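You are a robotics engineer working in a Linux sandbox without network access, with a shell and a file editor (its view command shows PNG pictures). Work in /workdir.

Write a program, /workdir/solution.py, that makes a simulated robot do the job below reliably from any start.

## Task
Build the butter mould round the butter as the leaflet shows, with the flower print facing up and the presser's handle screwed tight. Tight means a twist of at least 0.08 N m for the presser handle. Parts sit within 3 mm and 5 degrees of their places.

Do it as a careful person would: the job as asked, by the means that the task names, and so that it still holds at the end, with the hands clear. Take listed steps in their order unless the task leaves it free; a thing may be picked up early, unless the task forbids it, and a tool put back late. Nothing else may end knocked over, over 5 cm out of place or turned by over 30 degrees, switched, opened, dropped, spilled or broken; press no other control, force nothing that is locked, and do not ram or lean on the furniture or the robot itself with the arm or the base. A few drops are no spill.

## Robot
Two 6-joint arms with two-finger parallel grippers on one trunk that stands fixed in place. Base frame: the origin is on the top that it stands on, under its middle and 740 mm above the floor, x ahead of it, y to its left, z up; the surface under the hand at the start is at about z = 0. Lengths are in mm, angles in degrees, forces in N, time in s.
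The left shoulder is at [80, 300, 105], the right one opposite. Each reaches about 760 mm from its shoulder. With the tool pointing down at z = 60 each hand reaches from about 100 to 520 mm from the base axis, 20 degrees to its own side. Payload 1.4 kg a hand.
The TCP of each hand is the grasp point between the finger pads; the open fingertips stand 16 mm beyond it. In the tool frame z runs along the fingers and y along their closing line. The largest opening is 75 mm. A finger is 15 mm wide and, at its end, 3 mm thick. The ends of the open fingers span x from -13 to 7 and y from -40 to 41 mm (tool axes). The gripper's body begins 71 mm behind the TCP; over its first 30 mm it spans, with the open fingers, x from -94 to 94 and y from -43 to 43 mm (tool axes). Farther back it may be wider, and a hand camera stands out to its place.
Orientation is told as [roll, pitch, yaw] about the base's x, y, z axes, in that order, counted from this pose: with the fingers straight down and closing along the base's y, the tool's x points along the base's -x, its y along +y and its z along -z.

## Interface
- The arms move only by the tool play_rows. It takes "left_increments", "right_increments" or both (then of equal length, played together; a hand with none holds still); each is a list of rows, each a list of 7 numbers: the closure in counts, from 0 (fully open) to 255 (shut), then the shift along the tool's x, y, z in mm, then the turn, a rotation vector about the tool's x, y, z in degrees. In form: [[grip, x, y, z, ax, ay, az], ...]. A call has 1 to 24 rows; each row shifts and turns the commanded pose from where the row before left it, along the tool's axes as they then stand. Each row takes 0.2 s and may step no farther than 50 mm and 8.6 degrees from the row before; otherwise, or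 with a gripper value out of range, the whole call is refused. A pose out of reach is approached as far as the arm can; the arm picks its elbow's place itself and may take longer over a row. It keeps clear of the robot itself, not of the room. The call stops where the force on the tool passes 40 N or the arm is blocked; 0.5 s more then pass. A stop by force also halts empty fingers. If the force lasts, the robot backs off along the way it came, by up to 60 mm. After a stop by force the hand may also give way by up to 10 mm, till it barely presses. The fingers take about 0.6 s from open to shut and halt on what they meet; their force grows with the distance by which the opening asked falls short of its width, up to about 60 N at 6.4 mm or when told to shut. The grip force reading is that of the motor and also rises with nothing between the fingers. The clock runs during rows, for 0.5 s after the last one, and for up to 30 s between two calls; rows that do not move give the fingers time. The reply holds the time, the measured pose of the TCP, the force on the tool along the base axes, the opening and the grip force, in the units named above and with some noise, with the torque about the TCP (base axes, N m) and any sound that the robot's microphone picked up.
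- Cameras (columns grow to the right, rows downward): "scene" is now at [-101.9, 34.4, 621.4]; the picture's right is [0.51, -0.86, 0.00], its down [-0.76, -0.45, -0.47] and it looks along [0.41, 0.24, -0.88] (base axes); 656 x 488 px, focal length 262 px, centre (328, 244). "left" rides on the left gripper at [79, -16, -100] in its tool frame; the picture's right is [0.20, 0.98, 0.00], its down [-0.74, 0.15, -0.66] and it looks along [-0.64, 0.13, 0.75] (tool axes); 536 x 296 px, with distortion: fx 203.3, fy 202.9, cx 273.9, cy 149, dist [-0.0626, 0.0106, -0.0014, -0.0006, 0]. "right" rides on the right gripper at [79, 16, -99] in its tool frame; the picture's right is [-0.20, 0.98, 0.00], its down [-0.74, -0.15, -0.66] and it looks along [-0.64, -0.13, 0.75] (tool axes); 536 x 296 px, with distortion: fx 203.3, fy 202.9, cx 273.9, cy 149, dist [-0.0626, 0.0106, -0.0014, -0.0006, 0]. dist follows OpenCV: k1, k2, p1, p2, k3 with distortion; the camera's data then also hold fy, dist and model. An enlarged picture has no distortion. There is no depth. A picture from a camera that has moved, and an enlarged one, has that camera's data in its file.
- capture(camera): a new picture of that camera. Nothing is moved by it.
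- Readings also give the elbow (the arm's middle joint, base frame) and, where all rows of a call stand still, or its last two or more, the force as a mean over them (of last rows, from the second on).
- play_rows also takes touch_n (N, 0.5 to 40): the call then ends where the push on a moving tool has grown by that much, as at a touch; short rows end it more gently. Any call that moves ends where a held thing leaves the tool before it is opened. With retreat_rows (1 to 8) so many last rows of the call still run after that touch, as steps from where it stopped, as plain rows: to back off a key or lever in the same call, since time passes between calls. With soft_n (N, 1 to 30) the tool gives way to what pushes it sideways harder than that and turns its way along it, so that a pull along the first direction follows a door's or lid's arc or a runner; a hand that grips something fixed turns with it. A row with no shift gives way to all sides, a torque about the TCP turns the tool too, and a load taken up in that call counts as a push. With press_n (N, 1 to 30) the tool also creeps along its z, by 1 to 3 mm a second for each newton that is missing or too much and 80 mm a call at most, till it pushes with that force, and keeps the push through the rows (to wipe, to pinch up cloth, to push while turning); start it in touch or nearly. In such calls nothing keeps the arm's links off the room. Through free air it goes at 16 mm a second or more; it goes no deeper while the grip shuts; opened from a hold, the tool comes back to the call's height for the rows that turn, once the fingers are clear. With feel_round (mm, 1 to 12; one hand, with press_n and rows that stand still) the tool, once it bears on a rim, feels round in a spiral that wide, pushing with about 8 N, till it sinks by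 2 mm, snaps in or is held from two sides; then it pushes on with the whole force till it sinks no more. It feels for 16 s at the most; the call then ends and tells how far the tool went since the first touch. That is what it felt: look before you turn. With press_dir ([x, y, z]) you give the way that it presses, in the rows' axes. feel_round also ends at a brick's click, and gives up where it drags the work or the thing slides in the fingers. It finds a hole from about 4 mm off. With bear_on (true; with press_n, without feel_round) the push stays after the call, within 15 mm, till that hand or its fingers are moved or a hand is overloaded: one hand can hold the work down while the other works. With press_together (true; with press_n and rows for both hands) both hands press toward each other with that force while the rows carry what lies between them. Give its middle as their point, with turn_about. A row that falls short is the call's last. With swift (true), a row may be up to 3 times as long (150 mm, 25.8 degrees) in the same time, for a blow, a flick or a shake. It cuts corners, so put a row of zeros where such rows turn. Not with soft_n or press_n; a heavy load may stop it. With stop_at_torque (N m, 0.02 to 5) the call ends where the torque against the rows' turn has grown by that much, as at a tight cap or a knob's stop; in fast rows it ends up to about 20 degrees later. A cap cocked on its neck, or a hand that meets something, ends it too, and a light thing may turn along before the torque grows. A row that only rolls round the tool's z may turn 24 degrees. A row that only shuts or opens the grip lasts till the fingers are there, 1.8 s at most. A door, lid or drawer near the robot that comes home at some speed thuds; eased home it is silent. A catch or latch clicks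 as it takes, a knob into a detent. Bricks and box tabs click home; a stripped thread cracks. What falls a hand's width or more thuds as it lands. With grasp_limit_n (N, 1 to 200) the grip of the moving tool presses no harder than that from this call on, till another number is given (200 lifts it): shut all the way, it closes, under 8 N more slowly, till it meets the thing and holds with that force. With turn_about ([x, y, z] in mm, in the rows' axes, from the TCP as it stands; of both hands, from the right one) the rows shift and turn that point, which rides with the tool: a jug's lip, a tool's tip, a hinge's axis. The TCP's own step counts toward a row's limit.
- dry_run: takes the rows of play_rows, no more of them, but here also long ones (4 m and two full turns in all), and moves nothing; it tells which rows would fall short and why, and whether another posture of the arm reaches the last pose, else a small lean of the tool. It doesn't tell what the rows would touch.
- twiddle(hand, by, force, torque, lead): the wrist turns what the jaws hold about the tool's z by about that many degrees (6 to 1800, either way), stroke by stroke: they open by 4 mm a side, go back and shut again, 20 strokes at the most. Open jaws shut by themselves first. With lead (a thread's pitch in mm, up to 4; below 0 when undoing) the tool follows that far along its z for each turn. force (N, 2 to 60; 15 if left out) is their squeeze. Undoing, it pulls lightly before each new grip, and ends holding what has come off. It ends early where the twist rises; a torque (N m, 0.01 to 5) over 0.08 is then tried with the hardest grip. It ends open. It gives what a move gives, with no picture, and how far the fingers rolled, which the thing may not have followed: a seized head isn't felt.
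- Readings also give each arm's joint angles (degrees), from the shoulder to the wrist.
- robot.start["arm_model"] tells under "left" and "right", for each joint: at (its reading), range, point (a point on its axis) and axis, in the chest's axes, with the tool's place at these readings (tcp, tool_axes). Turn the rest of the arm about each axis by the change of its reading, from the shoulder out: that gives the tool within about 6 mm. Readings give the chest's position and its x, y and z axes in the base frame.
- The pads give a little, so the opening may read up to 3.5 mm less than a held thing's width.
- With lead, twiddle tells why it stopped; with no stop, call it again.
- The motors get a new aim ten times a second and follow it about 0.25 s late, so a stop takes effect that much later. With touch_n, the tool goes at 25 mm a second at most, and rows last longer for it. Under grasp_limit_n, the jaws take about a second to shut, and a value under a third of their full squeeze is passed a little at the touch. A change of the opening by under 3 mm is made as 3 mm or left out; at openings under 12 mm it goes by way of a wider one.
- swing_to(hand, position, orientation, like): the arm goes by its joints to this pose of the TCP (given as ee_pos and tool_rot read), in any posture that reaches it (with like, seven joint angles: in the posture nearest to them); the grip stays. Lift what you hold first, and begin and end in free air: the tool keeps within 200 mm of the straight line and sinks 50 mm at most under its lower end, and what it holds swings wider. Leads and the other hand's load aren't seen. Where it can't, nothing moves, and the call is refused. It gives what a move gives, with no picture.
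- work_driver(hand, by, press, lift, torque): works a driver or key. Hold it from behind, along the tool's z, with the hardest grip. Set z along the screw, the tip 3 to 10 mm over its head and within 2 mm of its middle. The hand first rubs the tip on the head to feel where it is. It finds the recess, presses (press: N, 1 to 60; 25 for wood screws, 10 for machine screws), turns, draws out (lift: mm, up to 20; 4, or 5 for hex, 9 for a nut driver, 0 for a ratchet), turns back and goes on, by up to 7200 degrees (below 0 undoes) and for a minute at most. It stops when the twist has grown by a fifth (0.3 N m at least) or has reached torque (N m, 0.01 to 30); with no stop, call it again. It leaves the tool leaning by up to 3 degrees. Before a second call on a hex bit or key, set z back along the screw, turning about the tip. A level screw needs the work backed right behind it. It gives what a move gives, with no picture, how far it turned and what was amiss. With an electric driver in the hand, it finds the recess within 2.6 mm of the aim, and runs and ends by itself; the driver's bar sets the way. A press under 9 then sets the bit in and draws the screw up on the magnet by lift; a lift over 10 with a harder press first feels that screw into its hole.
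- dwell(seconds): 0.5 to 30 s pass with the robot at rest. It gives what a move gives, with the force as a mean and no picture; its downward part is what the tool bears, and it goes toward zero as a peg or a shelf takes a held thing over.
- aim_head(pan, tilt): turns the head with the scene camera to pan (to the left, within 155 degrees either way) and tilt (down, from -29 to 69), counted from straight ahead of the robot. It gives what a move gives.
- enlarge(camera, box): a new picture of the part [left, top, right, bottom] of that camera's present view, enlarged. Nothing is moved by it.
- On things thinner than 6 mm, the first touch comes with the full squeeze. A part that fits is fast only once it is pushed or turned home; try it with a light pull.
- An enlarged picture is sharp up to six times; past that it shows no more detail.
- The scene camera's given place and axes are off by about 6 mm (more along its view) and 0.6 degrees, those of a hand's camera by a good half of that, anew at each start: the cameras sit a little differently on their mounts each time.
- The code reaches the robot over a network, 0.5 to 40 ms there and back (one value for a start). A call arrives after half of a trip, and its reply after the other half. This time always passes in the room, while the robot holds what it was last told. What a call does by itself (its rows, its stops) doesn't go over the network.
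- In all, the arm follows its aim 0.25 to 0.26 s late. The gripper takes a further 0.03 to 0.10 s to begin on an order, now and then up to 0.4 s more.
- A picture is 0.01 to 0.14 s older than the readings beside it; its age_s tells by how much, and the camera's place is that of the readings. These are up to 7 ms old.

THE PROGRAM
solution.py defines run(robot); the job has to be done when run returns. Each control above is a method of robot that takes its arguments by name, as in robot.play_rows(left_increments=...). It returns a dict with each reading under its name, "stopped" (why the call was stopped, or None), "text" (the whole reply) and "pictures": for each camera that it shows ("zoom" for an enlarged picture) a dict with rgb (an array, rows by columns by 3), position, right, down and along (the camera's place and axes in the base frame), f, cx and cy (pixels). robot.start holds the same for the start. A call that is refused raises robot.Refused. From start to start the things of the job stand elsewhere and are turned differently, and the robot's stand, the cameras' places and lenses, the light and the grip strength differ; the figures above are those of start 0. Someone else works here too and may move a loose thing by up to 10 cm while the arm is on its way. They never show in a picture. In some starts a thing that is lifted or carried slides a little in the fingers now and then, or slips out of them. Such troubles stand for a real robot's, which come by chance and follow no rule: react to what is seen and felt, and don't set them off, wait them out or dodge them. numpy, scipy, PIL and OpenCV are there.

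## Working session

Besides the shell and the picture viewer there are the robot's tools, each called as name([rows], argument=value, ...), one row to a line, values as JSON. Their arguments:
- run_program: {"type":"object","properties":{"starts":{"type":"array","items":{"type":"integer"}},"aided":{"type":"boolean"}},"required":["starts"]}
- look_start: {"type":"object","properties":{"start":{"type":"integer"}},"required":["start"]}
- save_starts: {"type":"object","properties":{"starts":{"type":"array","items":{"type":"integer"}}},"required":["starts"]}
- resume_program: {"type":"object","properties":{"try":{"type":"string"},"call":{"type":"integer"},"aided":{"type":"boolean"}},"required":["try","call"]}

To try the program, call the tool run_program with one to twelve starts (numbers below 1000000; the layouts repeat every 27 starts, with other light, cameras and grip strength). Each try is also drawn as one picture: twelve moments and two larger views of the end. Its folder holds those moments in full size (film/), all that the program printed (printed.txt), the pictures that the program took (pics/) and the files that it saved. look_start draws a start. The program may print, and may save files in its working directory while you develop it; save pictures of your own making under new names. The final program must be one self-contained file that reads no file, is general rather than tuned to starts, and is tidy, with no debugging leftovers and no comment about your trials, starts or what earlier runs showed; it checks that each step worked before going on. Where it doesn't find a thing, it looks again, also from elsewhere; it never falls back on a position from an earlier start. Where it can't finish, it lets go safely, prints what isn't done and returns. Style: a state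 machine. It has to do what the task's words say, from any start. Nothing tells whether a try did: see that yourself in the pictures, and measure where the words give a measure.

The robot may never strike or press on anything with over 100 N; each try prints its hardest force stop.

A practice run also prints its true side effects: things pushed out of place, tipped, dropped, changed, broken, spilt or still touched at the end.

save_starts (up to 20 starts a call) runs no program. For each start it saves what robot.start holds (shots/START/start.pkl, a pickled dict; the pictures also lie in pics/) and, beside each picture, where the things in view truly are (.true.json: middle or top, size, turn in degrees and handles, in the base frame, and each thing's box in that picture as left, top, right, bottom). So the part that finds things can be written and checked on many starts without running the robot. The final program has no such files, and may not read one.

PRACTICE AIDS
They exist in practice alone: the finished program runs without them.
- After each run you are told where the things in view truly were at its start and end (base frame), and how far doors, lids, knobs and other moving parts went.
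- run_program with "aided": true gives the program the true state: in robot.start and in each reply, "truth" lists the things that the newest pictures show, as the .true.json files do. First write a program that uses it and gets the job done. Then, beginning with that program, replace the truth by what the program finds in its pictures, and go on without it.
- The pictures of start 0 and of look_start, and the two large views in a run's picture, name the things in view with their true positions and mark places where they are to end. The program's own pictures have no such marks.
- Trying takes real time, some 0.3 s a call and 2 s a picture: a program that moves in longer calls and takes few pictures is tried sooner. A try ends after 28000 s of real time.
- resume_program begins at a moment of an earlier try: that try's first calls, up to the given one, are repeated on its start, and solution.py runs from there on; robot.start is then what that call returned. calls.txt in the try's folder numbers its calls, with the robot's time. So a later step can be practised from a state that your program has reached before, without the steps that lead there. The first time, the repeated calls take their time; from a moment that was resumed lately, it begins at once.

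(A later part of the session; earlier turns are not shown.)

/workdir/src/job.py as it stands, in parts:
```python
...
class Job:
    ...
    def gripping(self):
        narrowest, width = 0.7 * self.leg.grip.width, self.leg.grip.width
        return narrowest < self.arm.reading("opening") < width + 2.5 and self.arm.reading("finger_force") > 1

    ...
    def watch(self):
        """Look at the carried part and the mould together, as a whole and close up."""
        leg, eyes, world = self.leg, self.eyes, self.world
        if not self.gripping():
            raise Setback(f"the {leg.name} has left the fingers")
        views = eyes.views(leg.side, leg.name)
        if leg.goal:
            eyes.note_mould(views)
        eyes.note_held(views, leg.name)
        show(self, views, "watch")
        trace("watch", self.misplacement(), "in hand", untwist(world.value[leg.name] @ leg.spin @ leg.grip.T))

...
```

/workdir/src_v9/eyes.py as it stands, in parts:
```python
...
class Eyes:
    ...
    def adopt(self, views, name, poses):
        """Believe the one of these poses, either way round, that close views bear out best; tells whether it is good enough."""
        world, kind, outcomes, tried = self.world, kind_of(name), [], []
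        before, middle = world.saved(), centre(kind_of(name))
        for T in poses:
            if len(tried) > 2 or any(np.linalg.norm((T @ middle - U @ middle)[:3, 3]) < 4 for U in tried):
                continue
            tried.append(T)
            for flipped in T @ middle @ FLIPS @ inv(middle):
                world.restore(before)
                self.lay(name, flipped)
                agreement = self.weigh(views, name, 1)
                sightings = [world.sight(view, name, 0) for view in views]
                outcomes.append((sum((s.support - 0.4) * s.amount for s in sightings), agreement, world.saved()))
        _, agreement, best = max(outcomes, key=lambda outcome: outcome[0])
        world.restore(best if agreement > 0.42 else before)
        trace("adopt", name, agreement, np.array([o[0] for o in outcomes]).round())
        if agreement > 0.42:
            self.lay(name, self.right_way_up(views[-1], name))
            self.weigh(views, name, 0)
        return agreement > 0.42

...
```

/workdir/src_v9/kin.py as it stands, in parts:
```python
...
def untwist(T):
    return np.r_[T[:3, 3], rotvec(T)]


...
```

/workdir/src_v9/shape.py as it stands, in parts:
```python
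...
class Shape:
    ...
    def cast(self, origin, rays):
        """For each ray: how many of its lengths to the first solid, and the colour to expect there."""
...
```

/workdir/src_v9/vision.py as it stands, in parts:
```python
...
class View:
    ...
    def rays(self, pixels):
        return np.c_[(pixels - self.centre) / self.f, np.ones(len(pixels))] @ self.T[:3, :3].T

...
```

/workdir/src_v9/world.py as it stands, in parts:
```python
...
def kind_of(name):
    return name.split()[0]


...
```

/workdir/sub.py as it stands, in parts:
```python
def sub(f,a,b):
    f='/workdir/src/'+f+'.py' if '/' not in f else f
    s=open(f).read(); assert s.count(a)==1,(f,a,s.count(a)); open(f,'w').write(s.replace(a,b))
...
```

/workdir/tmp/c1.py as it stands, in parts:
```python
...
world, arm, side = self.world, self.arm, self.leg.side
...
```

```bash
cd /workdir; grep -n "reach1\|reach2" src/*.py; cat src/world.py; cat src/parts.py
```

```text
src/vision.py:94:            (reach1, tint1), (reach2, tint2) = (scene.cast(eye, view.rays(pixels + s * normals)) for s in (2.0, -2.0))


# ---------------------------------------------------------------- what is known of arms, cameras and things

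Sighting = namedtuple("Sighting", "support weakest amount move surprise H before after")
UNSHARP = spread([0.12, 0.12, 0.12, 0.08, 0.08, 0.08])
SLACK = np.array([1.2, 1.2, 1.2, 0.3, 0.3, 0.3])


def kind_of(name):
    return name.split()[0]


class World:
    """A tree of poses, each in its parent's axes, that one Kalman filter estimates together."""

    def __init__(self, arms, start):
        self.arms, self.value, self.parent, self.slot = arms, {}, {}, {}
        self.cov = np.zeros((0, 0))
        self.seen_at = {side: arm.q for side, arm in arms.items()}
        self.put("head", np.eye(4), spread(np.zeros(6)))
        self.put("scene camera", np.eye(4), spread([4, 4, 8, 0.45, 0.45, 0.45]), "head")
        for side in arms:
            self.add_arm(side, inv(tool_pose(start, side)) @ camera_pose(start["pictures"][side]))
        self.first_cov = self.cov.copy()

    def add_arm(self, side, lens):
        """Joints read off by some degrees, in such a way that the tool's position reads about true where it starts."""
        self.put(side + " stand", np.eye(4), spread([4, 4, 4, 0.2, 0.2, 0.1], pose(None, MOUNT[side])))
        self.put(side + " joints", np.zeros(6), spread([1, 1, 1, 4, 2, 3.5]), side + " stand")
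        self.put(side, np.eye(4), spread(SLACK), side + " joints")
        self.put(side + " camera", lens, spread([2, 2, 2, 0.3, 0.3, 0.3]), side)
        q, mix = self.arms[side].q, np.eye(len(self.cov))
        mix[self.slot[side + " stand"], self.slot[side + " joints"]][:3] = (forward(side, q) - forward(side, q + np.eye(6)))[:, :3, 3].T
        self.cov = mix @ self.cov @ mix.T

    def put(self, name, value, cov, parent=None):
        if name not in self.slot:
            self.slot[name] = slice(len(self.cov), len(self.cov) + 6)
            self.cov = np.pad(self.cov, (0, 6))
        at = self.slot[name]
        self.cov[at], self.cov[:, at] = 0, 0
        self.cov[at, at], self.value[name], self.parent[name] = cov, value, parent

    def loosen(self, name, cov):
        self.cov[self.slot[name], self.slot[name]] += cov

    def unsettle(self, side):
        """Doubt an arm's readings as much as at the start."""
        at = slice(self.slot[side + " stand"].start, self.slot[side + " joints"].stop)
        self.cov[at, at] += self.first_cov[at, at]

    def saved(self):
        return self.value.copy(), self.parent.copy(), self.cov.copy(), self.seen_at.copy()

    def restore(self, saved):
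        self.value, self.parent, cov, self.seen_at = (part.copy() for part in saved)
        self.cov = np.pad(cov, (0, len(self.cov) - len(cov)))

    def forget(self, name):
        for child in self.children(name):
            self.forget(child)
        self.value.pop(name, None)

    def children(self, name):
        return [n for n in self.value if self.parent[n] == name]

    def things(self):
        return [n for n in self.value if kind_of(n) in BULK]

    def drift(self, side):
        """The part of an arm's error that its joint offsets miss changes as the arm moves."""
        travel = np.linalg.norm(self.arms[side].q - self.seen_at[side])
        if travel > 0.15:
            kept, at = np.exp(-travel / 90 - 0.02), self.slot[side]
            self.value[side] = twist(untwist(self.value[side]) * kept)
            self.cov[at] *= kept
            self.cov[:, at] *= kept
            self.loosen(side, spread(SLACK) * (1 - kept ** 2))
            self.seen_at[side] = self.arms[side].q

    def local(self, name):
        if name.endswith("joints"):
            return forward(kind_of(name), self.arms[kind_of(name)].q + self.value[name])
        if name in self.arms:
            self.drift(name)
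        return self.value[name]

    def pose(self, name):
        return np.eye(4) if name is None else self.pose(self.parent[name]) @ self.local(name)

    def leverage(self, name):
        """How a small change of each estimate moves this frame, in its own axes."""
        if name is None:
            return np.zeros((6, len(self.cov)))
        back, own = inv(self.local(name)), np.eye(6)
        if name.endswith("joints"):
            side = kind_of(name)
            own = np.array([untwist(back @ T) * 100 for T in forward(side, self.arms[side].q + self.value[name] + own / 100)]).T
        H = adjoint(back) @ self.leverage(self.parent[name])
        H[:, self.slot[name]] += own
        return H

    def joints_for(self, side, T):
        """The joint readings at which the tool truly has this pose, or these."""
        return inverse(side, inv(self.value[side + " stand"]) @ T @ inv(self.local(side))) - self.value[side + " joints"]

    def tool_at(self, side, q):
        return self.value[side + " stand"] @ forward(side, q + self.value[side + " joints"]) @ self.local(side)

    def shape(self, name):
        return make_hand(self.arms[name].reading("opening")) if name in self.arms else SHAPES[kind_of(name)]

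    def limbs(self):
        """Boxes round the mast and the arms, down to the hands' motors and cameras."""
        boxes = [(MAST, (-22, 22, -22, 22, 0, 550))]
        for side, arm in self.arms.items():
            upper, fore, link, tool = (self.value[side + " stand"] @ T for T in frames(side, arm.q + self.value[side + " joints"]))
            bracket = tool @ turn("z", -11.4 * np.sign(MOUNT[side][1]))
            boxes += [(shift(*MOUNT[side]) @ turn("z", arm.q[0]), (-42, 60, -42, 42, -105, 38)), (upper, (-34, 34, -34, 34, 0, UPPER)),
                      (upper, (-45, 50, -50, 50, UPPER - 70, UPPER + 45)), (fore, (-75, 40, -45, 45, 0, FORE + 35)),
                      (link, (-100, 45, -45, 45, -30, LINK + 35)), (tool, (-80, -8, -36, 36, -200, -85)),
                      (bracket, (-8, 80, -9, 9, -120, -98)), (bracket, (70, 104, -16, 16, -126, -90))]
        return boxes

    def limb_corners(self):
        return [apply(T, grid(*np.reshape(box, (3, 2)))) for T, box in self.limbs()]

    def surroundings(self, view, leaving):
        """All that may hide a thing in this view or lie behind it."""
        names = [n for n in [*self.things(), *self.arms] if n not in leaving]
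        shapes = [self.shape(n).moved(self.pose(n)) for n in names]
        if view.camera == "scene camera":
            shapes += [Shape().solid(box_planes(box), "hand").moved(T) for T, box in self.limbs()]
        return Shape.joined(shapes)

    def sight(self, view, name, tries=3, along=()):
        """Fit a thing, and others along with it as one piece, to a picture, without believing it yet."""
        view.T, T = self.pose(view.camera), self.pose(name)
        H = self.leverage(name) - adjoint(inv(T) @ view.T) @ self.leverage(view.camera)
        before = H @ self.cov @ H.T + UNSHARP
        shape = Shape.joined([self.shape(name), *(self.shape(n).moved(inv(T) @ self.pose(n)) for n in along)])
        found = fit(shape, T, before, view, self.surroundings(view, [name, *along]), tries)
        move = untwist(inv(T) @ found.T)
        return Sighting(found.support, found.weakest, found.amount, move, move @ np.linalg.solve(before, move), H, before, found.cov)

    def believe(self, s):
        gain = np.linalg.solve(s.before, s.H @ self.cov).T
        self.cov -= gain @ (s.before - s.after) @ gain.T
        self.cov = (self.cov + self.cov.T) / 2
        change = gain @ s.move
        for name, value in self.value.items():
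            step = change[self.slot[name]]
            self.value[name] = value + step if name.endswith("joints") else value @ twist(step)


# ---------------------------------------------------------------- the things of the job

def make_base():
    shape = Shape().block("base", (-130, 130, -70, 70, 0, 25), bevel=0.1,
                          hollows=[(-100.5, 100.5, y - 6.5, y + 6.5, 17, 25) for y in (-32, 32)])
    for x in (-42, 42):
        shape.lathe("brass", [(3.45, 25), (3.45, 30), (1.9, 32)], (x, 0), 12)
    return shape


def make_plate():
    shape = Shape().block("pale", (-54, 54, -25, 25, 0, 12))
    for x in (-42, 42):
        shape.marking(circle(x, 0, 4.3), 12, "hollow", "pale")
    return shape


def make_hand(opening):
    shape = Shape()
    for s in (-1, 1):
        tip, knuckle, root = ([[x0, s * (opening / 2 + y0), z], [x1, s * (opening / 2 + y0), z],
                               [x1, s * (opening / 2 + y1), z], [x0, s * (opening / 2 + y1), z]]
                              for z, x0, x1, y0, y1 in FINGER)
        shape.prism("hand", tip, knuckle).prism("hand", knuckle, root)
        shape.lines([[tip[1], tip[2], UP, [1, 0, 0]]], False)
    return shape.solid(box_planes((-94, 6, -28 - opening / 2, 28 + opening / 2, -85, -55)), "hand")


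FINGER = [(16, -6, 6.5, 0, 2.75), (-9.8, -25.3, 6.5, 0, 7.3), (-56, -73.6, 7.2, 4.9, 26)]
HANDLE_PROFILE = [(14, 0), (14, 16), (18, 30), (18, 40), (13, 48), (6, 51)]
SHAPES = {
    "base": make_base(),
    "plate": make_plate(),
    "butter": Shape().rounded("butter", (-52, 52, -23.5, 23.5, 0, 48), 4),
    "side": Shape().block("pale", (-100, 100, -6, 6, 0, 76), cuts=[(x - 7.5, x + 7.5, -6, 6, 68, 76) for x in (-83, 83)],
                          hollows=[(x - 6.2, x + 6.2, -6, -2.2, 0, 76) for x in (-61.3, 61.3)]),
    "end": Shape().block("pale", (-29, 29, -5.7, 5.7, 0, 68)),
    "yoke": Shape().block("dark", (-51, 51, -7, 7, 0, 42), cuts=[(-39, 39, -7, 7, 0, 22)]),
    "presser": Shape().block("pale", (-54, 54, -25, 25, 0, 15)).lathe("brass", [(6, 15), (6, 26.5), (4.5, 29)]),
    "handle": Shape().lathe("dark", HANDLE_PROFILE, facets=32),
    "rack": Shape().block("dark", (-90, 90, -66, 66, 0, 22), cuts=[(-90, 90, y - 7, y + 7, 8, 22) for y in (-46, 0, 46)]),
    "saucer": Shape().block("white", (-75, 75, -45, 45, 0, 12), cuts=[(-70, 70, -40, 40, 4, 12)], bevel=0.5),
    "crock": Shape().lathe("dark", [(80, 0), (110, 110), (100, 193)]),
    "bowl": Shape().lathe("white", [(80, 0), (150, 85)]),
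    "leaflet": Shape().solid(prism_planes(*([[-210, y, z], [210, y, z], [210, -96, z], [-210, -96, z]]
                                            for y, z in ((96, 0), (-39, 265)))), "white"),
}
# Half length, half width, height and the radius by which the outline is rounded out.
BULK = {"base": (130, 70, 25, 0), "plate": (54, 25, 12, 0), "butter": (52, 23.5, 48, 0), "side": (100, 6, 76, 0),
        "end": (29, 5.7, 68, 0), "yoke": (51, 7, 42, 0), "presser": (54, 25, 15, 0), "handle": (0, 0, 51, 18),
        "rack": (90, 66, 22, 0), "saucer": (75, 45, 12, 0), "crock": (0, 0, 200, 120), "bowl": (0, 0, 85, 154),
        "leaflet": (215, 100, 265, 0)}
IN_RACK = {"side 1": flat(0, 46, 0, 8), "side 2": flat(0, 0, 0, 8), "end 1": flat(-47, -46, 0, 8), "end 2": flat(47, -46, 0, 8)}
PLACES = {"plate": shift(z=25), "butter": shift(z=37), "side A": flat(0, 32, 0, 17), "side B": flat(0, -32, 180, 17),
          "end A": flat(61.3, 0, 90, 25), "end B": flat(-61.3, 0, 90, 25), "yoke A": flat(83, 0, 90, 63),
          "yoke B": flat(-83, 0, 90, 63), "presser": shift(z=85), "handle": shift(z=100)}
SPINS = {"side": [0], "handle": range(0, 360, 15)}
LYING = shift(z=17) @ turn("y", 82) @ shift(z=-25.5)
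USUAL_REST = {"base": shift(z=3), "butter": shift(z=2), "handle": LYING}


def nearest_place(kind, T):
    """The place in the mould, either way round, that is nearest to this pose."""
    places = [P @ turn("z", spin) for goal, P in PLACES.items() if goal.startswith(kind) for spin in SPINS.get(kind, [0, 180])]
    return min(places, key=lambda P: np.linalg.norm(untwist(inv(P) @ T)))


def corners(kind):
    """Points whose hull is the thing."""
    if kind in ("crock", "bowl", "handle"):
        return SHAPES[kind].edges[:, 0]
    if kind == "leaflet":
        return np.r_[grid([-210, 210], [96], [0]), grid([-210, 210], [-39], [265])]
    x, y, z, _ = BULK[kind]
    return grid([-x, x], [-y, y], [0, z])


def levelled(kind, T):
    """The pose T brought over the origin, with the thing's longer way along x."""
    points = apply(T, corners(kind))[:, :2]
    middle = points.mean(0)
    x, y = np.linalg.svd(points - middle, full_matrices=False)[2][0]
    return inv(flat(*middle, np.degrees(np.arctan2(y, x)))) @ T


def centre(kind):
    return shift(z=BULK[kind][2] / 2)


def toppled(kind):
    """The ways in which a part can rest on the table other than upright."""
    turns = {"side": [("x", 90), ("x", -90)], "end": [("x", 90)], "yoke": [("x", 90), ("y", 90)], "handle": []}.get(kind, [("y", 90)])
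    poses = [turn(*t) @ inv(centre(kind)) for t in turns]
    return [shift(z=-apply(T, corners(kind))[:, 2].min()) @ T for T in poses] or [LYING]
```

```bash
cd /workdir; sed -n 88,100p src/vision.py; python3 - <<'E'
from sub import *
sub('vision','(reach1, tint1), (reach2, tint2) = (scene.cast(eye, view.rays(pixels + s * normals)) for s in (2.0, -2.0))','tint1, tint2 = (scene.cast(eye, view.rays(pixels + s * normals))[1] for s in (2.0, -2.0))')
sub('eyes','world, kind, outcomes, tried = self.world, kind_of(name), [], []','world, outcomes, tried = self.world, [], []')
sub('job','''        leg, eyes, world = self.leg, self.eyes, self.world
        if not self.gripping():''','''        leg, eyes = self.leg, self.eyes
        if not self.gripping():''')
sub('job','"in hand", untwist(world.value[leg.name]','"in hand", untwist(self.world.value[leg.name]')
E
python3 build.py final; python3 lint.py | head -5; ls runs/045_start189; cat src/harness.py | cut -c1-200
```

```text
        step = np.zeros((len(edge), 3))
        if len(edge):
            scene = Shape.joined([placed, others])
            distance = (points - eye) @ view.T[:3, 2]
            clear = (n1 + n2)[edge] * 0.35
            keep = scene.cast(eye, points + clear - eye)[0] > 0.995
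            (reach1, tint1), (reach2, tint2) = (scene.cast(eye, view.rays(pixels + s * normals)) for s in (2.0, -2.0))
            for s in (3.5, -3.5):
                keep &= others.cast(eye, view.rays(pixels + s * normals))[0] > distance - 3
            step = np.where(placed.contrast[edge].any(1)[:, None], placed.contrast[edge], tint1 - tint2)
            weight = weight * np.where(np.linalg.norm(step, axis=1) > 15, 1.0, 0.5)
        self.edge, self.pixels, self.normals, self.weight = (v[keep] for v in (edge, pixels, normals, weight))
        self.points = apply(inv(T), points[keep])
2445 lines
longest [139, 140, 141, 145, 147] 126505
125 # ---------------------------------------------------------------- shapes
306 # ---------------------------------------------------------------- fitting shapes to pictures
500 # ---------------------------------------------------------------- spotting things by their colour
620 # ---------------------------------------------------------------- the things of the job
calls.txt
ck
film
film.png
log.txt
ov
pics
printed.txt
solution.py


# ================================================================ development harness
import pickle, os, time, traceback
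np.set_printoptions(precision=2, suppress=True, linewidth=200)
LOG = open("log.txt", "w")
os.makedirs("ov", exist_ok=True); os.makedirs("ck", exist_ok=True)
class Counted:
    def __init__(s, robot, n=0): s._r, s.n, s.t = robot, n, 0
    def __getattr__(s, k):
        v = getattr(s._r, k)
        if k in ("start", "Refused"): return v
        def call(**kw):
            s.n += 1; r = v(**kw); s.t = r.get("time_s", s.t)
            if r.get("stopped"): trace("STOPPED", k, r["stopped"])
            if "out of reach" in r.get("text", ""): trace("STOPPED reach", r["text"].split("out of reach")[1][:150].replace("\n", " "))
            snd = r.get("sound") or r.get("sounds")
            if snd: trace("SOUND", snd)
            elif any(w in r.get("text", "") for w in ("hear", "sound", "thud", "click", "crack")): trace("TEXT", r["text"][-300:])
            if "truth" in r: log_truth(r["truth"])
            return r
        return call
KNOWN = []
SHORT = {"butter mould base": "base", "flower print plate": "plate", "chilled butter block": "butter", "grooved side board": "side", "end board": "end", "clamping yoke": "yoke", "presser plate": "pres
def log_truth(things):
    things = things["things"] if isinstance(things, dict) else things
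    now = [(SHORT.get(t["name"], t["name"]), *map(int, t["centre"]), int(t["yaw"]), int(t["tilt"])) for t in things]
    new = [t for t in now if t not in KNOWN]
    names = [t[0] for t in now]
    KNOWN[:] = [t for t in KNOWN if t not in now and names.count(t[0]) < (2 if t[0] in ("side", "end", "yoke") else 1)][-30:] + now
    if new: trace(" TRUTH", *["%s(%d,%d,%d y%d t%d)" % t for t in new])
ROBOT = None
def trace(*a):
    print(f"{ROBOT.n:4d} {ROBOT.t:5.0f}", *[f"{x:.2f}" if isinstance(x, (float, np.floating)) else x for x in a], file=LOG, flush=True)
def show(job, view, label, num=None):
    if isinstance(view, list):
        for k, v in enumerate(view): show(job, v, label, ROBOT.n - len(view) + 1 + k)
        return compare(job, label)
    num = num or ROBOT.n
    w = job.world; view.T = w.pose(view.camera); k = 1.5
    im = cv2.resize(view.rgb, None, fx=k, fy=k, interpolation=cv2.INTER_CUBIC)
    names = [n for n in w.things() if n not in SCENERY and np.linalg.norm(w.pose(n)[:3, 3] - view.T[:3, 3]) < (450 if view.camera != "scene camera" else 2000)]
    for n in names + ([kind_of(view.camera)] if label == "fingers" else []):
        s = Samples(w.shape(n), w.pose(n), view, w.surroundings(view, [n]), 7.0)
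        if not len(s.edge): continue
        off, tr = s.offsets(w.pose(n), 2.5)
        for p, o, t in zip(s.pixels, off, tr):
            c = (0, 255, 0) if abs(o) < 0.8 and t > .3 else ((0, 200, 255) if t > .3 else (255, 0, 255))
            cv2.circle(im, tuple(np.round(((p + .5) * k - .5) * 16).astype(int).tolist()), 14, c, -1, cv2.LINE_AA, 4)
    cv2.putText(im, f"{num} {label}", (4, 16), 0, 0.55, (255, 255, 0), 2)
    cv2.imwrite(f"ov/{num:04d}.jpg", im[..., ::-1], [cv2.IMWRITE_JPEG_QUALITY, 88])
def compare(job, label):
    base = [t for t in KNOWN if t[0] == "base"]; name = job.leg.name
    if base and job.leg.goal and name in job.world.value:
        B = job.world.pose("base"); yaw = yaw_of(B) + wrap(base[-1][4] - yaw_of(B), 180)
        est = apply(inv(B) @ job.world.pose(name), [0, 0, 14.5 if name == "presser" else BULK[kind_of(name)][2] / 2])
        d = [(est - apply(inv(flat(*base[-1][1:3], yaw, 3)), t[1:4]), t[5]) for t in KNOWN if t[0] == kind_of(name)]
        if d: e, tilt = min(d[-2:], key=lambda x: np.linalg.norm(x[0])); trace("  ERR", label, kind_of(name), e, "tilt", float(np.degrees(np.arccos(min(job.world.pose(name)[2, 2], 1)))), tilt)
class Saver(pickle.Pickler):
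    def persistent_id(s, o):
        if o is ROBOT: return "ROBOT"
        if isinstance(o, type) and globals().get(o.__name__) is o: return o.__name__
class Loader(pickle.Unpickler):
    def persistent_load(s, k): return globals()[k]
def mark(job, state):
    trace("==", state.__name__, job.leg.name if job.leg else "")
    for v in [job.eyes.table, *job.eyes.lens.values()]:
        if v is not None: v.slopes = {}
    if job.eyes.table is not None: job.eyes.table.maps = {k: job.eyes.table.maps[k] for k in ("table", "top")}; job.eyes.table.colour = None
    for v in job.eyes.lens.values(): v.colour = v.rgb = None
    for a in job.arms.values(): a.reply = {k: v for k, v in a.reply.items() if k != "pictures"}
    if state.__name__ in CHECKPOINTS:
        with open(f"ck/{ROBOT.n:04d}.pkl", "wb") as f: Saver(f).dump((job, state.__name__, ROBOT.n))
CHECKPOINTS = ("choose", "line_up", "push", "screw", "check", "grasp", "give_up", "carry", "recover", "regrip")
def run(robot):
    global ROBOT
    ROBOT = Counted(robot); t0 = time.time()
    try:
        if RESUME:
            job, state, ROBOT.n = Loader(open(RESUME, "rb")).load()
            job.run(getattr(job, ENTER or state))
        else:
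            job = Job(ROBOT); job.run(job.wake)
    except Exception:
        trace(traceback.format_exc()); print(traceback.format_exc()[-600:])
    trace("END real", time.time() - t0, "cpu", time.process_time())
```

```bash
cd /workdir; cp -r src src_v10; cp solution.py final_v10.py; df -h /workdir | tail -1
```

```text
/dev/vda        252G   33G   49G  40% /
```

run_program(starts=[216,217,221,222,223,225,226,228,229,230,232,242], aided=false)

```text
start 216: the program ran to its end; ended at 1123 s after 843 calls; force stops 0; side effects: none; picture: runs/046_start216/film.png
truly, at the start (base frame, mm): butter mould base middle [431.0, 371.0, 18.0], turned -9.0 degrees; flower print plate middle [83.0, 105.0, 6.0], turned -102.0 degrees; chilled butter block middle [480.0, 195.0, 24.0], turned -103.0 degrees; grooved side board middle [220.0, 466.0, 46.0], turned -122.0 degrees; end board middle [118.0, 475.0, 42.0], turned -32.0 degrees; clamping yoke middle [367.0, 770.0, 21.0], turned 70.0 degrees; grooved side board middle [181.0, 490.0, 46.0], turned -122.0 degrees; end board middle [167.0, 554.0, 42.0], turned -32.0 degrees; clamping yoke middle [242.0, 655.0, 21.0], turned -59.0 degrees; presser plate middle [168.0, -52.0, 15.0], turned 24.0 degrees; presser handle middle [343.0, -37.0, 17.0], turned -58.0 degrees; milk setting bowl middle [538.0, -160.0, 42.0], turned -94.0 degrees; butter saucer middle [311.0, 88.0, 6.0], turned -94.0 degrees; leaflet middle [682.0, 300.0, 133.0], turned -94.0 degrees; board rack middle [181.0, 490.0, 11.0], turned -122.0 degrees
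truly, at the end (base frame, mm): butter mould base middle [431.0, 371.0, 18.0], turned -9.0 degrees; chilled butter block middle [429.0, 370.0, 64.0], turned 172.0 degrees; grooved side board middle [425.0, 339.0, 58.0], turned 171.0 degrees; end board middle [492.0, 360.0, 62.0], turned 170.0 degrees; clamping yoke middle [513.0, 357.0, 87.0], turned 170.0 degrees; grooved side board middle [436.0, 402.0, 58.0], turned -9.0 degrees; end board middle [370.0, 380.0, 62.0], turned -10.0 degrees; clamping yoke middle [349.0, 384.0, 87.0], turned -10.0 degrees; presser plate middle [429.0, 371.0, 103.0], turned 169.0 degrees; presser handle middle [429.0, 371.0, 130.0], turned 49.0 degrees
The mould is built and its handle is tight.

start 217: the program ran to its end; ended at 1102 s after 844 calls; force stops 0; side effects: none; picture: runs/046_start217/film.png
truly, at the start (base frame, mm): butter mould base middle [309.0, 75.0, 18.0], turned -98.0 degrees; flower print plate middle [182.0, -327.0, 6.0], turned -25.0 degrees; chilled butter block middle [238.0, -162.0, 28.0], turned -111.0 degrees; grooved side board middle [416.0, 346.0, 46.0], turned -99.0 degrees; end board middle [318.0, 314.0, 42.0], turned -9.0 degrees; clamping yoke middle [345.0, 550.0, 21.0], turned -129.0 degrees; grooved side board middle [371.0, 353.0, 46.0], turned -99.0 degrees; end board middle [333.0, 406.0, 42.0], turned -9.0 degrees; clamping yoke middle [517.0, 483.0, 21.0], turned -102.0 degrees; presser plate middle [115.0, 10.0, 15.0], turned 73.0 degrees; presser handle middle [396.0, -113.0, 17.0], turned 37.0 degrees; milk setting bowl middle [444.0, -456.0, 42.0], turned -105.0 degrees; butter saucer middle [238.0, -162.0, 6.0], turned -111.0 degrees; leaflet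 middle [586.0, -85.0, 133.0], turned -101.0 degrees; board rack middle [371.0, 353.0, 11.0], turned -99.0 degrees
truly, at the end (base frame, mm): butter mould base middle [309.0, 75.0, 18.0], turned -98.0 degrees; chilled butter block middle [308.0, 75.0, 64.0], turned -98.0 degrees; grooved side board middle [341.0, 70.0, 58.0], turned -98.0 degrees; end board middle [301.0, 14.0, 62.0], turned -98.0 degrees; clamping yoke middle [321.0, 157.0, 87.0], turned -98.0 degrees; grooved side board middle [277.0, 79.0, 58.0], turned 82.0 degrees; end board middle [317.0, 136.0, 62.0], turned -98.0 degrees; clamping yoke middle [298.0, -7.0, 87.0], turned -98.0 degrees; presser plate middle [310.0, 76.0, 103.0], turned 80.0 degrees; presser handle middle [310.0, 76.0, 130.0], turned 155.0 degrees
The mould is built and its handle is tight.

start 221: the program ran to its end; ended at 1101 s after 862 calls; force stops 0; side effects: none; picture: runs/046_start221/film.png
truly, at the start (base frame, mm): butter mould base middle [335.0, -59.0, 18.0], turned -2.0 degrees; flower print plate middle [182.0, -191.0, 6.0], turned -172.0 degrees; chilled butter block middle [438.0, -198.0, 24.0], turned -33.0 degrees; grooved side board middle [275.0, 170.0, 46.0], turned -99.0 degrees; end board middle [177.0, 138.0, 42.0], turned -9.0 degrees; clamping yoke middle [416.0, 333.0, 21.0], turned -83.0 degrees; grooved side board middle [229.0, 177.0, 46.0], turned -99.0 degrees; end board middle [191.0, 231.0, 42.0], turned -9.0 degrees; clamping yoke middle [386.0, 213.0, 21.0], turned -170.0 degrees; presser plate middle [263.0, -444.0, 15.0], turned -2.0 degrees; presser handle middle [409.0, -402.0, 17.0], turned 73.0 degrees; butter saucer middle [367.0, -286.0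, 6.0], turned -85.0 degrees; board rack middle [229.0, 177.0, 11.0], turned -99.0 degrees; cream crock middle [604.0, 412.0, 97.0], turned -89.0 degrees; leaflet middle [616.0, -154.0, 133.0], turned -92.0 degrees; milk setting bowl middle [611.0, -538.0, 42.0], turned -89.0 degrees
truly, at the end (base frame, mm): butter mould base middle [335.0, -59.0, 18.0], turned -2.0 degrees; chilled butter block middle [333.0, -60.0, 64.0], turned -1.0 degrees; grooved side board middle [336.0, -27.0, 58.0], turned -2.0 degrees; end board middle [273.0, -58.0, 62.0], turned -2.0 degrees; clamping yoke middle [417.0, -62.0, 87.0], turned 178.0 degrees; grooved side board middle [333.0, -91.0, 58.0], turned 178.0 degrees; end board middle [396.0, -61.0, 62.0], turned -2.0 degrees; clamping yoke middle [252.0, -56.0, 87.0], turned 178.0 degrees; presser plate middle [333.0, -59.0, 103.0], turned -4.0 degrees; presser handle middle [333.0, -59.0, 130.0], turned 86.0 degrees
The mould is built and its handle is tight.

start 222: the program ran to its end; ended at 1032 s after 824 calls; force stops 0; side effects: none; picture: runs/046_start222/film.png
truly, at the start (base frame, mm): butter mould base middle [391.0, 300.0, 18.0], turned -12.0 degrees; flower print plate middle [31.0, 143.0, 6.0], turned -149.0 degrees; chilled butter block middle [180.0, 218.0, 24.0], turned -60.0 degrees; grooved side board middle [363.0, 528.0, 46.0], turned -125.0 degrees; end board middle [261.0, 542.0, 42.0], turned -35.0 degrees; clamping yoke middle [140.0, 638.0, 21.0], turned -6.0 degrees; grooved side board middle [325.0, 554.0, 46.0], turned -125.0 degrees; end board middle [315.0, 619.0, 42.0], turned -35.0 degrees; clamping yoke middle [308.0, 703.0, 21.0], turned -108.0 degrees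; presser plate middle [181.0, -155.0, 15.0], turned 21.0 degrees; presser handle middle [403.0, 104.0, 17.0], turned 97.0 degrees; milk setting bowl middle [501.0, -244.0, 42.0], turned -96.0 degrees; leaflet middle [646.0, 222.0, 133.0], turned -93.0 degrees; board rack middle [325.0, 554.0, 11.0], turned -125.0 degrees; butter saucer middle [280.0, 9.0, 6.0], turned -96.0 degrees
truly, at the end (base frame, mm): butter mould base middle [391.0, 300.0, 18.0], turned -12.0 degrees; chilled butter block middle [391.0, 300.0, 64.0], turned -13.0 degrees; grooved side board middle [398.0, 331.0, 58.0], turned -12.0 degrees; end board middle [331.0, 313.0, 62.0], turned -12.0 degrees; clamping yoke middle [310.0, 318.0, 87.0], turned -12.0 degrees; grooved side board middle [384.0, 268.0, 58.0], turned 168.0 degrees; end board middle [451.0, 287.0, 62.0], turned -12.0 degrees; clamping yoke middle [472.0, 282.0, 87.0], turned -12.0 degrees; presser plate middle [391.0, 300.0, 103.0], turned 166.0 degrees; presser handle middle [391.0, 300.0, 130.0], turned -45.0 degrees
The mould is built and its handle is tight.

start 223: the program ran to its end; ended at 1037 s after 795 calls; force stops 0; side effects: none; picture: runs/046_start223/film.png
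truly, at the start (base frame, mm): butter mould base middle [356.0, -161.0, 18.0], turned 18.0 degrees; flower print plate middle [172.0, -372.0, 6.0], turned 119.0 degrees; chilled butter block middle [456.0, -327.0, 24.0], turned -91.0 degrees; grooved side board middle [389.0, 65.0, 46.0], turned -104.0 degrees; end board middle [288.0, 42.0, 42.0], turned -14.0 degrees; clamping yoke middle [234.0, 316.0, 21.0], turned -160.0 degrees; grooved side board middle [344.0, 76.0, 46.0], turned -104.0 degrees; end board middle [312.0, 133.0, 42.0], turned -14.0 degrees; clamping yoke middle [165.0, 47.0, 21.0], turned 177.0 degrees; presser plate middle [157.0, -606.0, 15.0], turned 134.0 degrees; presser handle middle [370.0, -656.0, 17.0], turned -20.0 degrees; butter saucer middle [356.0, -454.0, 6.0], turned -85.0 degrees; cream crock middle [551.0, 285.0, 97.0], turned -85.0 degrees; board rack middle [344.0, 76.0, 11.0], turned -104.0 degrees; leaflet middle [634.0, -133.0, 133.0], turned -89.0 degrees; milk setting bowl middle [620.0, -663.0, 42.0], turned -85.0 degrees
truly, at the end (base frame, mm): butter mould base middle [356.0, -161.0, 18.0], turned 18.0 degrees; chilled butter block middle [356.0, -160.0, 64.0], turned 18.0 degrees; grooved side board middle [346.0, -130.0, 58.0], turned 18.0 degrees; end board middle [297.0, -180.0, 62.0], turned 18.0 degrees; clamping yoke middle [434.0, -135.0, 87.0], turned -162.0 degrees; grooved side board middle [365.0, -191.0, 58.0], turned -162.0 degrees; end board middle [414.0, -141.0, 62.0], turned 18.0 degrees; clamping yoke middle [276.0, -186.0, 87.0], turned -162.0 degrees; presser plate middle [354.0, -161.0, 103.0], turned -164.0 degrees; presser handle middle [354.0, -161.0, 130.0], turned -160.0 degrees
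The mould is built and its handle is tight.

start 225: the program ran to its end; ended at 1138 s after 815 calls; force stops 0; side effects: none; picture: runs/046_start225/film.png
truly, at the start (base frame, mm): butter mould base middle [420.0, -217.0, 18.0], turned -89.0 degrees; flower print plate middle [280.0, -700.0, 6.0], turned 57.0 degrees; chilled butter block middle [233.0, -198.0, 24.0], turned -69.0 degrees; grooved side board middle [200.0, 59.0, 46.0], turned -52.0 degrees; end board middle [156.0, -35.0, 42.0], turned 38.0 degrees; clamping yoke middle [418.0, 142.0, 21.0], turned -174.0 degrees; grooved side board middle [163.0, 31.0, 46.0], turned -52.0 degrees; end board middle [98.0, 40.0, 42.0], turned 38.0 degrees; clamping yoke middle [316.0, 124.0, 21.0], turned -6.0 degrees; presser plate middle [177.0, -556.0, 15.0], turned -69.0 degrees; presser handle middle [390.0, -689.0, 17.0], turned 26.0 degrees; butter saucer middle [346.0, -479.0, 6.0], turned -87.0 degrees; leaflet middle [649.0, -256.0, 133.0], turned -98.0 degrees; cream crock middle [567.0, 253.0, 97.0], turned -87.0 degrees; board rack middle [163.0, 31.0, 11.0], turned -52.0 degrees
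truly, at the end (base frame, mm): butter mould base middle [420.0, -217.0, 18.0], turned -89.0 degrees; chilled butter block middle [420.0, -216.0, 64.0], turned 91.0 degrees; grooved side board middle [453.0, -216.0, 58.0], turned -89.0 degrees; end board middle [419.0, -155.0, 62.0], turned -89.0 degrees; clamping yoke middle [419.0, -133.0, 87.0], turned 91.0 degrees; grooved side board middle [388.0, -217.0, 58.0], turned 91.0 degrees; end board middle [421.0, -278.0, 62.0], turned -89.0 degrees; clamping yoke middle [421.0, -300.0, 87.0], turned -89.0 degrees; presser plate middle [420.0, -215.0, 103.0], turned -91.0 degrees; presser handle middle [420.0, -215.0, 130.0], turned -165.0 degrees
The mould is built and its handle is tight.

start 226: the program ran to its end; ended at 991 s after 779 calls; force stops 0; side effects: none; picture: runs/046_start226/film.png
truly, at the start (base frame, mm): butter mould base middle [301.0, -212.0, 18.0], turned 178.0 degrees; flower print plate middle [79.0, -611.0, 6.0], turned -68.0 degrees; chilled butter block middle [243.0, -376.0, 24.0], turned -156.0 degrees; grooved side board middle [370.0, 47.0, 46.0], turned -68.0 degrees; end board middle [302.0, -31.0, 42.0], turned 22.0 degrees; clamping yoke middle [292.0, 244.0, 21.0], turned -88.0 degrees; grooved side board middle [327.0, 30.0, 46.0], turned -68.0 degrees; end board middle [267.0, 56.0, 42.0], turned 22.0 degrees; clamping yoke middle [164.0, -77.0, 21.0], turned -134.0 degrees; presser plate middle [237.0, -694.0, 15.0], turned -92.0 degrees; presser handle middle [206.0, -542.0, 17.0], turned 12.0 degrees; leaflet middle [610.0, -365.0, 133.0], turned -91.0 degrees; butter saucer middle [335.0, -520.0, 6.0], turned -89.0 degrees; board rack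 middle [327.0, 30.0, 11.0], turned -68.0 degrees; cream crock middle [584.0, 203.0, 97.0], turned -89.0 degrees
truly, at the end (base frame, mm): butter mould base middle [301.0, -212.0, 18.0], turned 178.0 degrees; chilled butter block middle [300.0, -211.0, 64.0], turned 177.0 degrees; grooved side board middle [302.0, -179.0, 58.0], turned -3.0 degrees; end board middle [363.0, -214.0, 62.0], turned -2.0 degrees; clamping yoke middle [217.0, -208.0, 87.0], turned 177.0 degrees; grooved side board middle [300.0, -244.0, 58.0], turned 177.0 degrees; end board middle [239.0, -209.0, 62.0], turned -2.0 degrees; clamping yoke middle [384.0, -215.0, 87.0], turned -3.0 degrees; presser plate middle [300.0, -211.0, 103.0], turned -4.0 degrees; presser handle middle [300.0, -211.0, 130.0], turned -169.0 degrees
The mould is built and its handle is tight.

start 228: the program ran to its end; ended at 1169 s after 954 calls; force stops 0; side effects: none; picture: runs/046_start228/film.png
truly, at the start (base frame, mm): butter mould base middle [394.0, 231.0, 18.0], turned -7.0 degrees; flower print plate middle [180.0, 46.0, 6.0], turned 39.0 degrees; chilled butter block middle [411.0, 69.0, 24.0], turned -1.0 degrees; grooved side board middle [359.0, 425.0, 46.0], turned -111.0 degrees; end board middle [256.0, 414.0, 42.0], turned -21.0 degrees; clamping yoke middle [105.0, 547.0, 21.0], turned -92.0 degrees; grooved side board middle [316.0, 442.0, 46.0], turned -111.0 degrees; end board middle [289.0, 502.0, 42.0], turned -21.0 degrees; clamping yoke middle [140.0, 446.0, 21.0], turned -5.0 degrees; presser plate middle [155.0, -186.0, 15.0], turned 118.0 degrees; presser handle middle [274.0, -268.0, 17.0], turned -138.0 degrees; milk setting bowl middle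 [582.0, -293.0, 42.0], turned -92.0 degrees; board rack middle [316.0, 442.0, 11.0], turned -111.0 degrees; butter saucer middle [345.0, -55.0, 6.0], turned -92.0 degrees; cream crock middle [624.0, 656.0, 97.0], turned -92.0 degrees
truly, at the end (base frame, mm): butter mould base middle [394.0, 232.0, 18.0], turned -7.0 degrees; grooved side board middle [398.0, 264.0, 58.0], turned -7.0 degrees; end board middle [455.0, 225.0, 62.0], turned 173.0 degrees; clamping yoke middle [311.0, 242.0, 87.0], turned 173.0 degrees; grooved side board middle [389.0, 200.0, 58.0], turned 173.0 degrees; end board middle [332.0, 238.0, 62.0], turned 173.0 degrees; clamping yoke middle [476.0, 222.0, 87.0], turned -7.0 degrees; presser plate middle [393.0, 232.0, 103.0], turned 171.0 degrees; presser handle middle [393.0, 232.0, 130.0], turned 51.0 degrees
The mould is built and its handle is tight.

start 229: the program ran to its end; ended at 1197 s after 935 calls; force stops 0; side effects: none; picture: runs/046_start229/film.png
truly, at the start (base frame, mm): butter mould base middle [441.0, -189.0, 18.0], turned 176.0 degrees; flower print plate middle [163.0, -484.0, 6.0], turned -93.0 degrees; chilled butter block middle [339.0, -558.0, 24.0], turned -69.0 degrees; grooved side board middle [288.0, 6.0, 46.0], turned -88.0 degrees; end board middle [198.0, -45.0, 42.0], turned 2.0 degrees; clamping yoke middle [385.0, 126.0, 21.0], turned -122.0 degrees; grooved side board middle [242.0, 4.0, 46.0], turned -88.0 degrees; end board middle [194.0, 49.0, 42.0], turned 2.0 degrees; clamping yoke middle [436.0, -4.0, 21.0], turned -127.0 degrees; presser plate middle [462.0, -694.0, 15.0], turned -171.0 degrees; presser handle middle [289.0, -388.0, 17.0], turned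 -32.0 degrees; cream crock middle [517.0, 284.0, 97.0], turned -76.0 degrees; butter saucer middle [443.0, -477.0, 6.0], turned -76.0 degrees; board rack middle [242.0, 4.0, 11.0], turned -88.0 degrees; leaflet middle [706.0, -142.0, 133.0], turned -75.0 degrees
truly, at the end (base frame, mm): butter mould base middle [441.0, -189.0, 18.0], turned 176.0 degrees; chilled butter block middle [441.0, -190.0, 64.0], turned -5.0 degrees; grooved side board middle [444.0, -156.0, 58.0], turned -5.0 degrees; end board middle [503.0, -193.0, 62.0], turned -5.0 degrees; clamping yoke middle [524.0, -195.0, 87.0], turned -5.0 degrees; grooved side board middle [439.0, -221.0, 58.0], turned 175.0 degrees; end board middle [380.0, -184.0, 62.0], turned -5.0 degrees; clamping yoke middle [359.0, -182.0, 87.0], turned -5.0 degrees; presser plate middle [441.0, -188.0, 103.0], turned 174.0 degrees; presser handle middle [441.0, -188.0, 130.0], turned 100.0 degrees
The mould is built and its handle is tight.

start 230: the program ran to its end; ended at 1106 s after 790 calls; force stops 0; side effects: none; picture: runs/046_start230/film.png
truly, at the start (base frame, mm): butter mould base middle [437.0, -196.0, 18.0], turned -98.0 degrees; flower print plate middle [155.0, -169.0, 6.0], turned 27.0 degrees; chilled butter block middle [129.0, -476.0, 24.0], turned 40.0 degrees; grooved side board middle [343.0, 79.0, 46.0], turned -86.0 degrees; end board middle [254.0, 26.0, 42.0], turned 4.0 degrees; clamping yoke middle [166.0, 204.0, 21.0], turned 170.0 degrees; grooved side board middle [297.0, 76.0, 46.0], turned -86.0 degrees; end board middle [248.0, 119.0, 42.0], turned 4.0 degrees; clamping yoke middle [261.0, 307.0, 21.0], turned -121.0 degrees; presser plate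 middle [200.0, -672.0, 15.0], turned -131.0 degrees; presser handle middle [312.0, -591.0, 17.0], turned -149.0 degrees; butter saucer middle [342.0, -439.0, 6.0], turned -90.0 degrees; cream crock middle [598.0, 280.0, 97.0], turned -90.0 degrees; board rack middle [297.0, 76.0, 11.0], turned -86.0 degrees; leaflet middle [656.0, -126.0, 133.0], turned -92.0 degrees; milk setting bowl middle [587.0, -670.0, 42.0], turned -90.0 degrees
truly, at the end (base frame, mm): butter mould base middle [437.0, -196.0, 18.0], turned -98.0 degrees; grooved side board middle [405.0, -191.0, 58.0], turned 81.0 degrees; end board middle [427.0, -257.0, 62.0], turned -98.0 degrees; clamping yoke middle [424.0, -278.0, 87.0], turned 81.0 degrees; grooved side board middle [469.0, -201.0, 58.0], turned -99.0 degrees; end board middle [446.0, -135.0, 62.0], turned -99.0 degrees; clamping yoke middle [449.0, -113.0, 87.0], turned 81.0 degrees; presser plate middle [437.0, -195.0, 103.0], turned 80.0 degrees; presser handle middle [437.0, -195.0, 130.0], turned 49.0 degrees
The mould is built and its handle is tight.

start 232: the program ran to its end; ended at 1104 s after 837 calls; force stops 0; side effects: none; picture: runs/046_start232/film.png
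truly, at the start (base frame, mm): butter mould base middle [295.0, 129.0, 18.0], turned 154.0 degrees; flower print plate middle [199.0, -36.0, 6.0], turned -69.0 degrees; chilled butter block middle [405.0, -117.0, 28.0], turned 66.0 degrees; grooved side board middle [468.0, 354.0, 46.0], turned -104.0 degrees; end board middle [368.0, 330.0, 42.0], turned -14.0 degrees; clamping yoke middle [173.0, 460.0, 21.0], turned 141.0 degrees; grooved side board middle [424.0, 365.0, 46.0], turned -104.0 degrees; end board middle [390.0, 421.0, 42.0], turned -14.0 degrees; clamping yoke middle [418.0, 595.0, 21.0], turned -99.0 degrees; presser plate middle [225.0, -253.0, 15.0], turned 173.0 degrees; presser handle middle [341.0, -241.0, 17.0], turned -11.0 degrees; milk setting bowl middle [507.0, -406.0, 42.0], turned -103.0 degrees; butter saucer middle [412.0, -108.0, 6.0], turned -129.0 degrees; board rack middle [424.0, 365.0, 11.0], turned -104.0 degrees; leaflet middle [657.0, -20.0, 133.0], turned -102.0 degrees
truly, at the end (base frame, mm): butter mould base middle [295.0, 129.0, 18.0], turned 154.0 degrees; flower print plate middle [296.0, 128.0, 34.0], turned -26.0 degrees; chilled butter block middle [294.0, 129.0, 64.0], turned 153.0 degrees; grooved side board middle [310.0, 158.0, 58.0], turned -27.0 degrees; end board middle [351.0, 101.0, 62.0], turned 153.0 degrees; clamping yoke middle [370.0, 91.0, 87.0], turned 153.0 degrees; grooved side board middle [281.0, 100.0, 58.0], turned 153.0 degrees; end board middle [240.0, 156.0, 62.0], turned 154.0 degrees; clamping yoke middle [222.0, 166.0, 87.0], turned 153.0 degrees; presser plate middle [296.0, 129.0, 103.0], turned -28.0 degrees; presser handle middle [296.0, 129.0, 130.0], turned 109.0 degrees
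The mould is built and its handle is tight.

start 242: the program ran to its end; ended at 964 s after 727 calls; force stops 0; side effects: none; picture: runs/046_start242/film.png
truly, at the start (base frame, mm): butter mould base middle [343.0, 276.0, 18.0], turned 114.0 degrees; flower print plate middle [114.0, -180.0, 6.0], turned -77.0 degrees; chilled butter block middle [333.0, 14.0, 28.0], turned -86.0 degrees; grooved side board middle [267.0, 531.0, 46.0], turned -84.0 degrees; end board middle [180.0, 475.0, 42.0], turned 6.0 degrees; clamping yoke middle [76.0, 612.0, 21.0], turned 113.0 degrees; grooved side board middle [221.0, 526.0, 46.0], turned -84.0 degrees; end board middle [170.0, 568.0, 42.0], turned 6.0 degrees; clamping yoke middle [83.0, 766.0, 21.0], turned -123.0 degrees; presser plate middle [149.0, 178.0, 15.0], turned -98.0 degrees; presser handle middle [183.0, -24.0, 17.0], turned 85.0 degrees; leaflet middle [590.0, 409.0, 133.0], turned -79.0 degrees; milk setting bowl middle [586.0, -168.0, 42.0], turned -83.0 degrees; butter saucer middle [333.0, 14.0, 6.0], turned -86.0 degrees; board rack middle [221.0, 526.0, 11.0], turned -84.0 degrees
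truly, at the end (base frame, mm): butter mould base middle [343.0, 276.0, 18.0], turned 114.0 degrees; chilled butter block middle [342.0, 274.0, 64.0], turned -65.0 degrees; grooved side board middle [372.0, 288.0, 58.0], turned -66.0 degrees; end board middle [368.0, 219.0, 62.0], turned -67.0 degrees; clamping yoke middle [309.0, 351.0, 87.0], turned 114.0 degrees; grooved side board middle [313.0, 263.0, 58.0], turned 114.0 degrees; end board middle [317.0, 332.0, 62.0], turned -67.0 degrees; clamping yoke middle [376.0, 200.0, 87.0], turned 114.0 degrees; presser plate middle [342.0, 276.0, 103.0], turned 112.0 degrees; presser handle middle [342.0, 276.0, 130.0], turned -165.0 degrees
The mould is built and its handle is tight.
```

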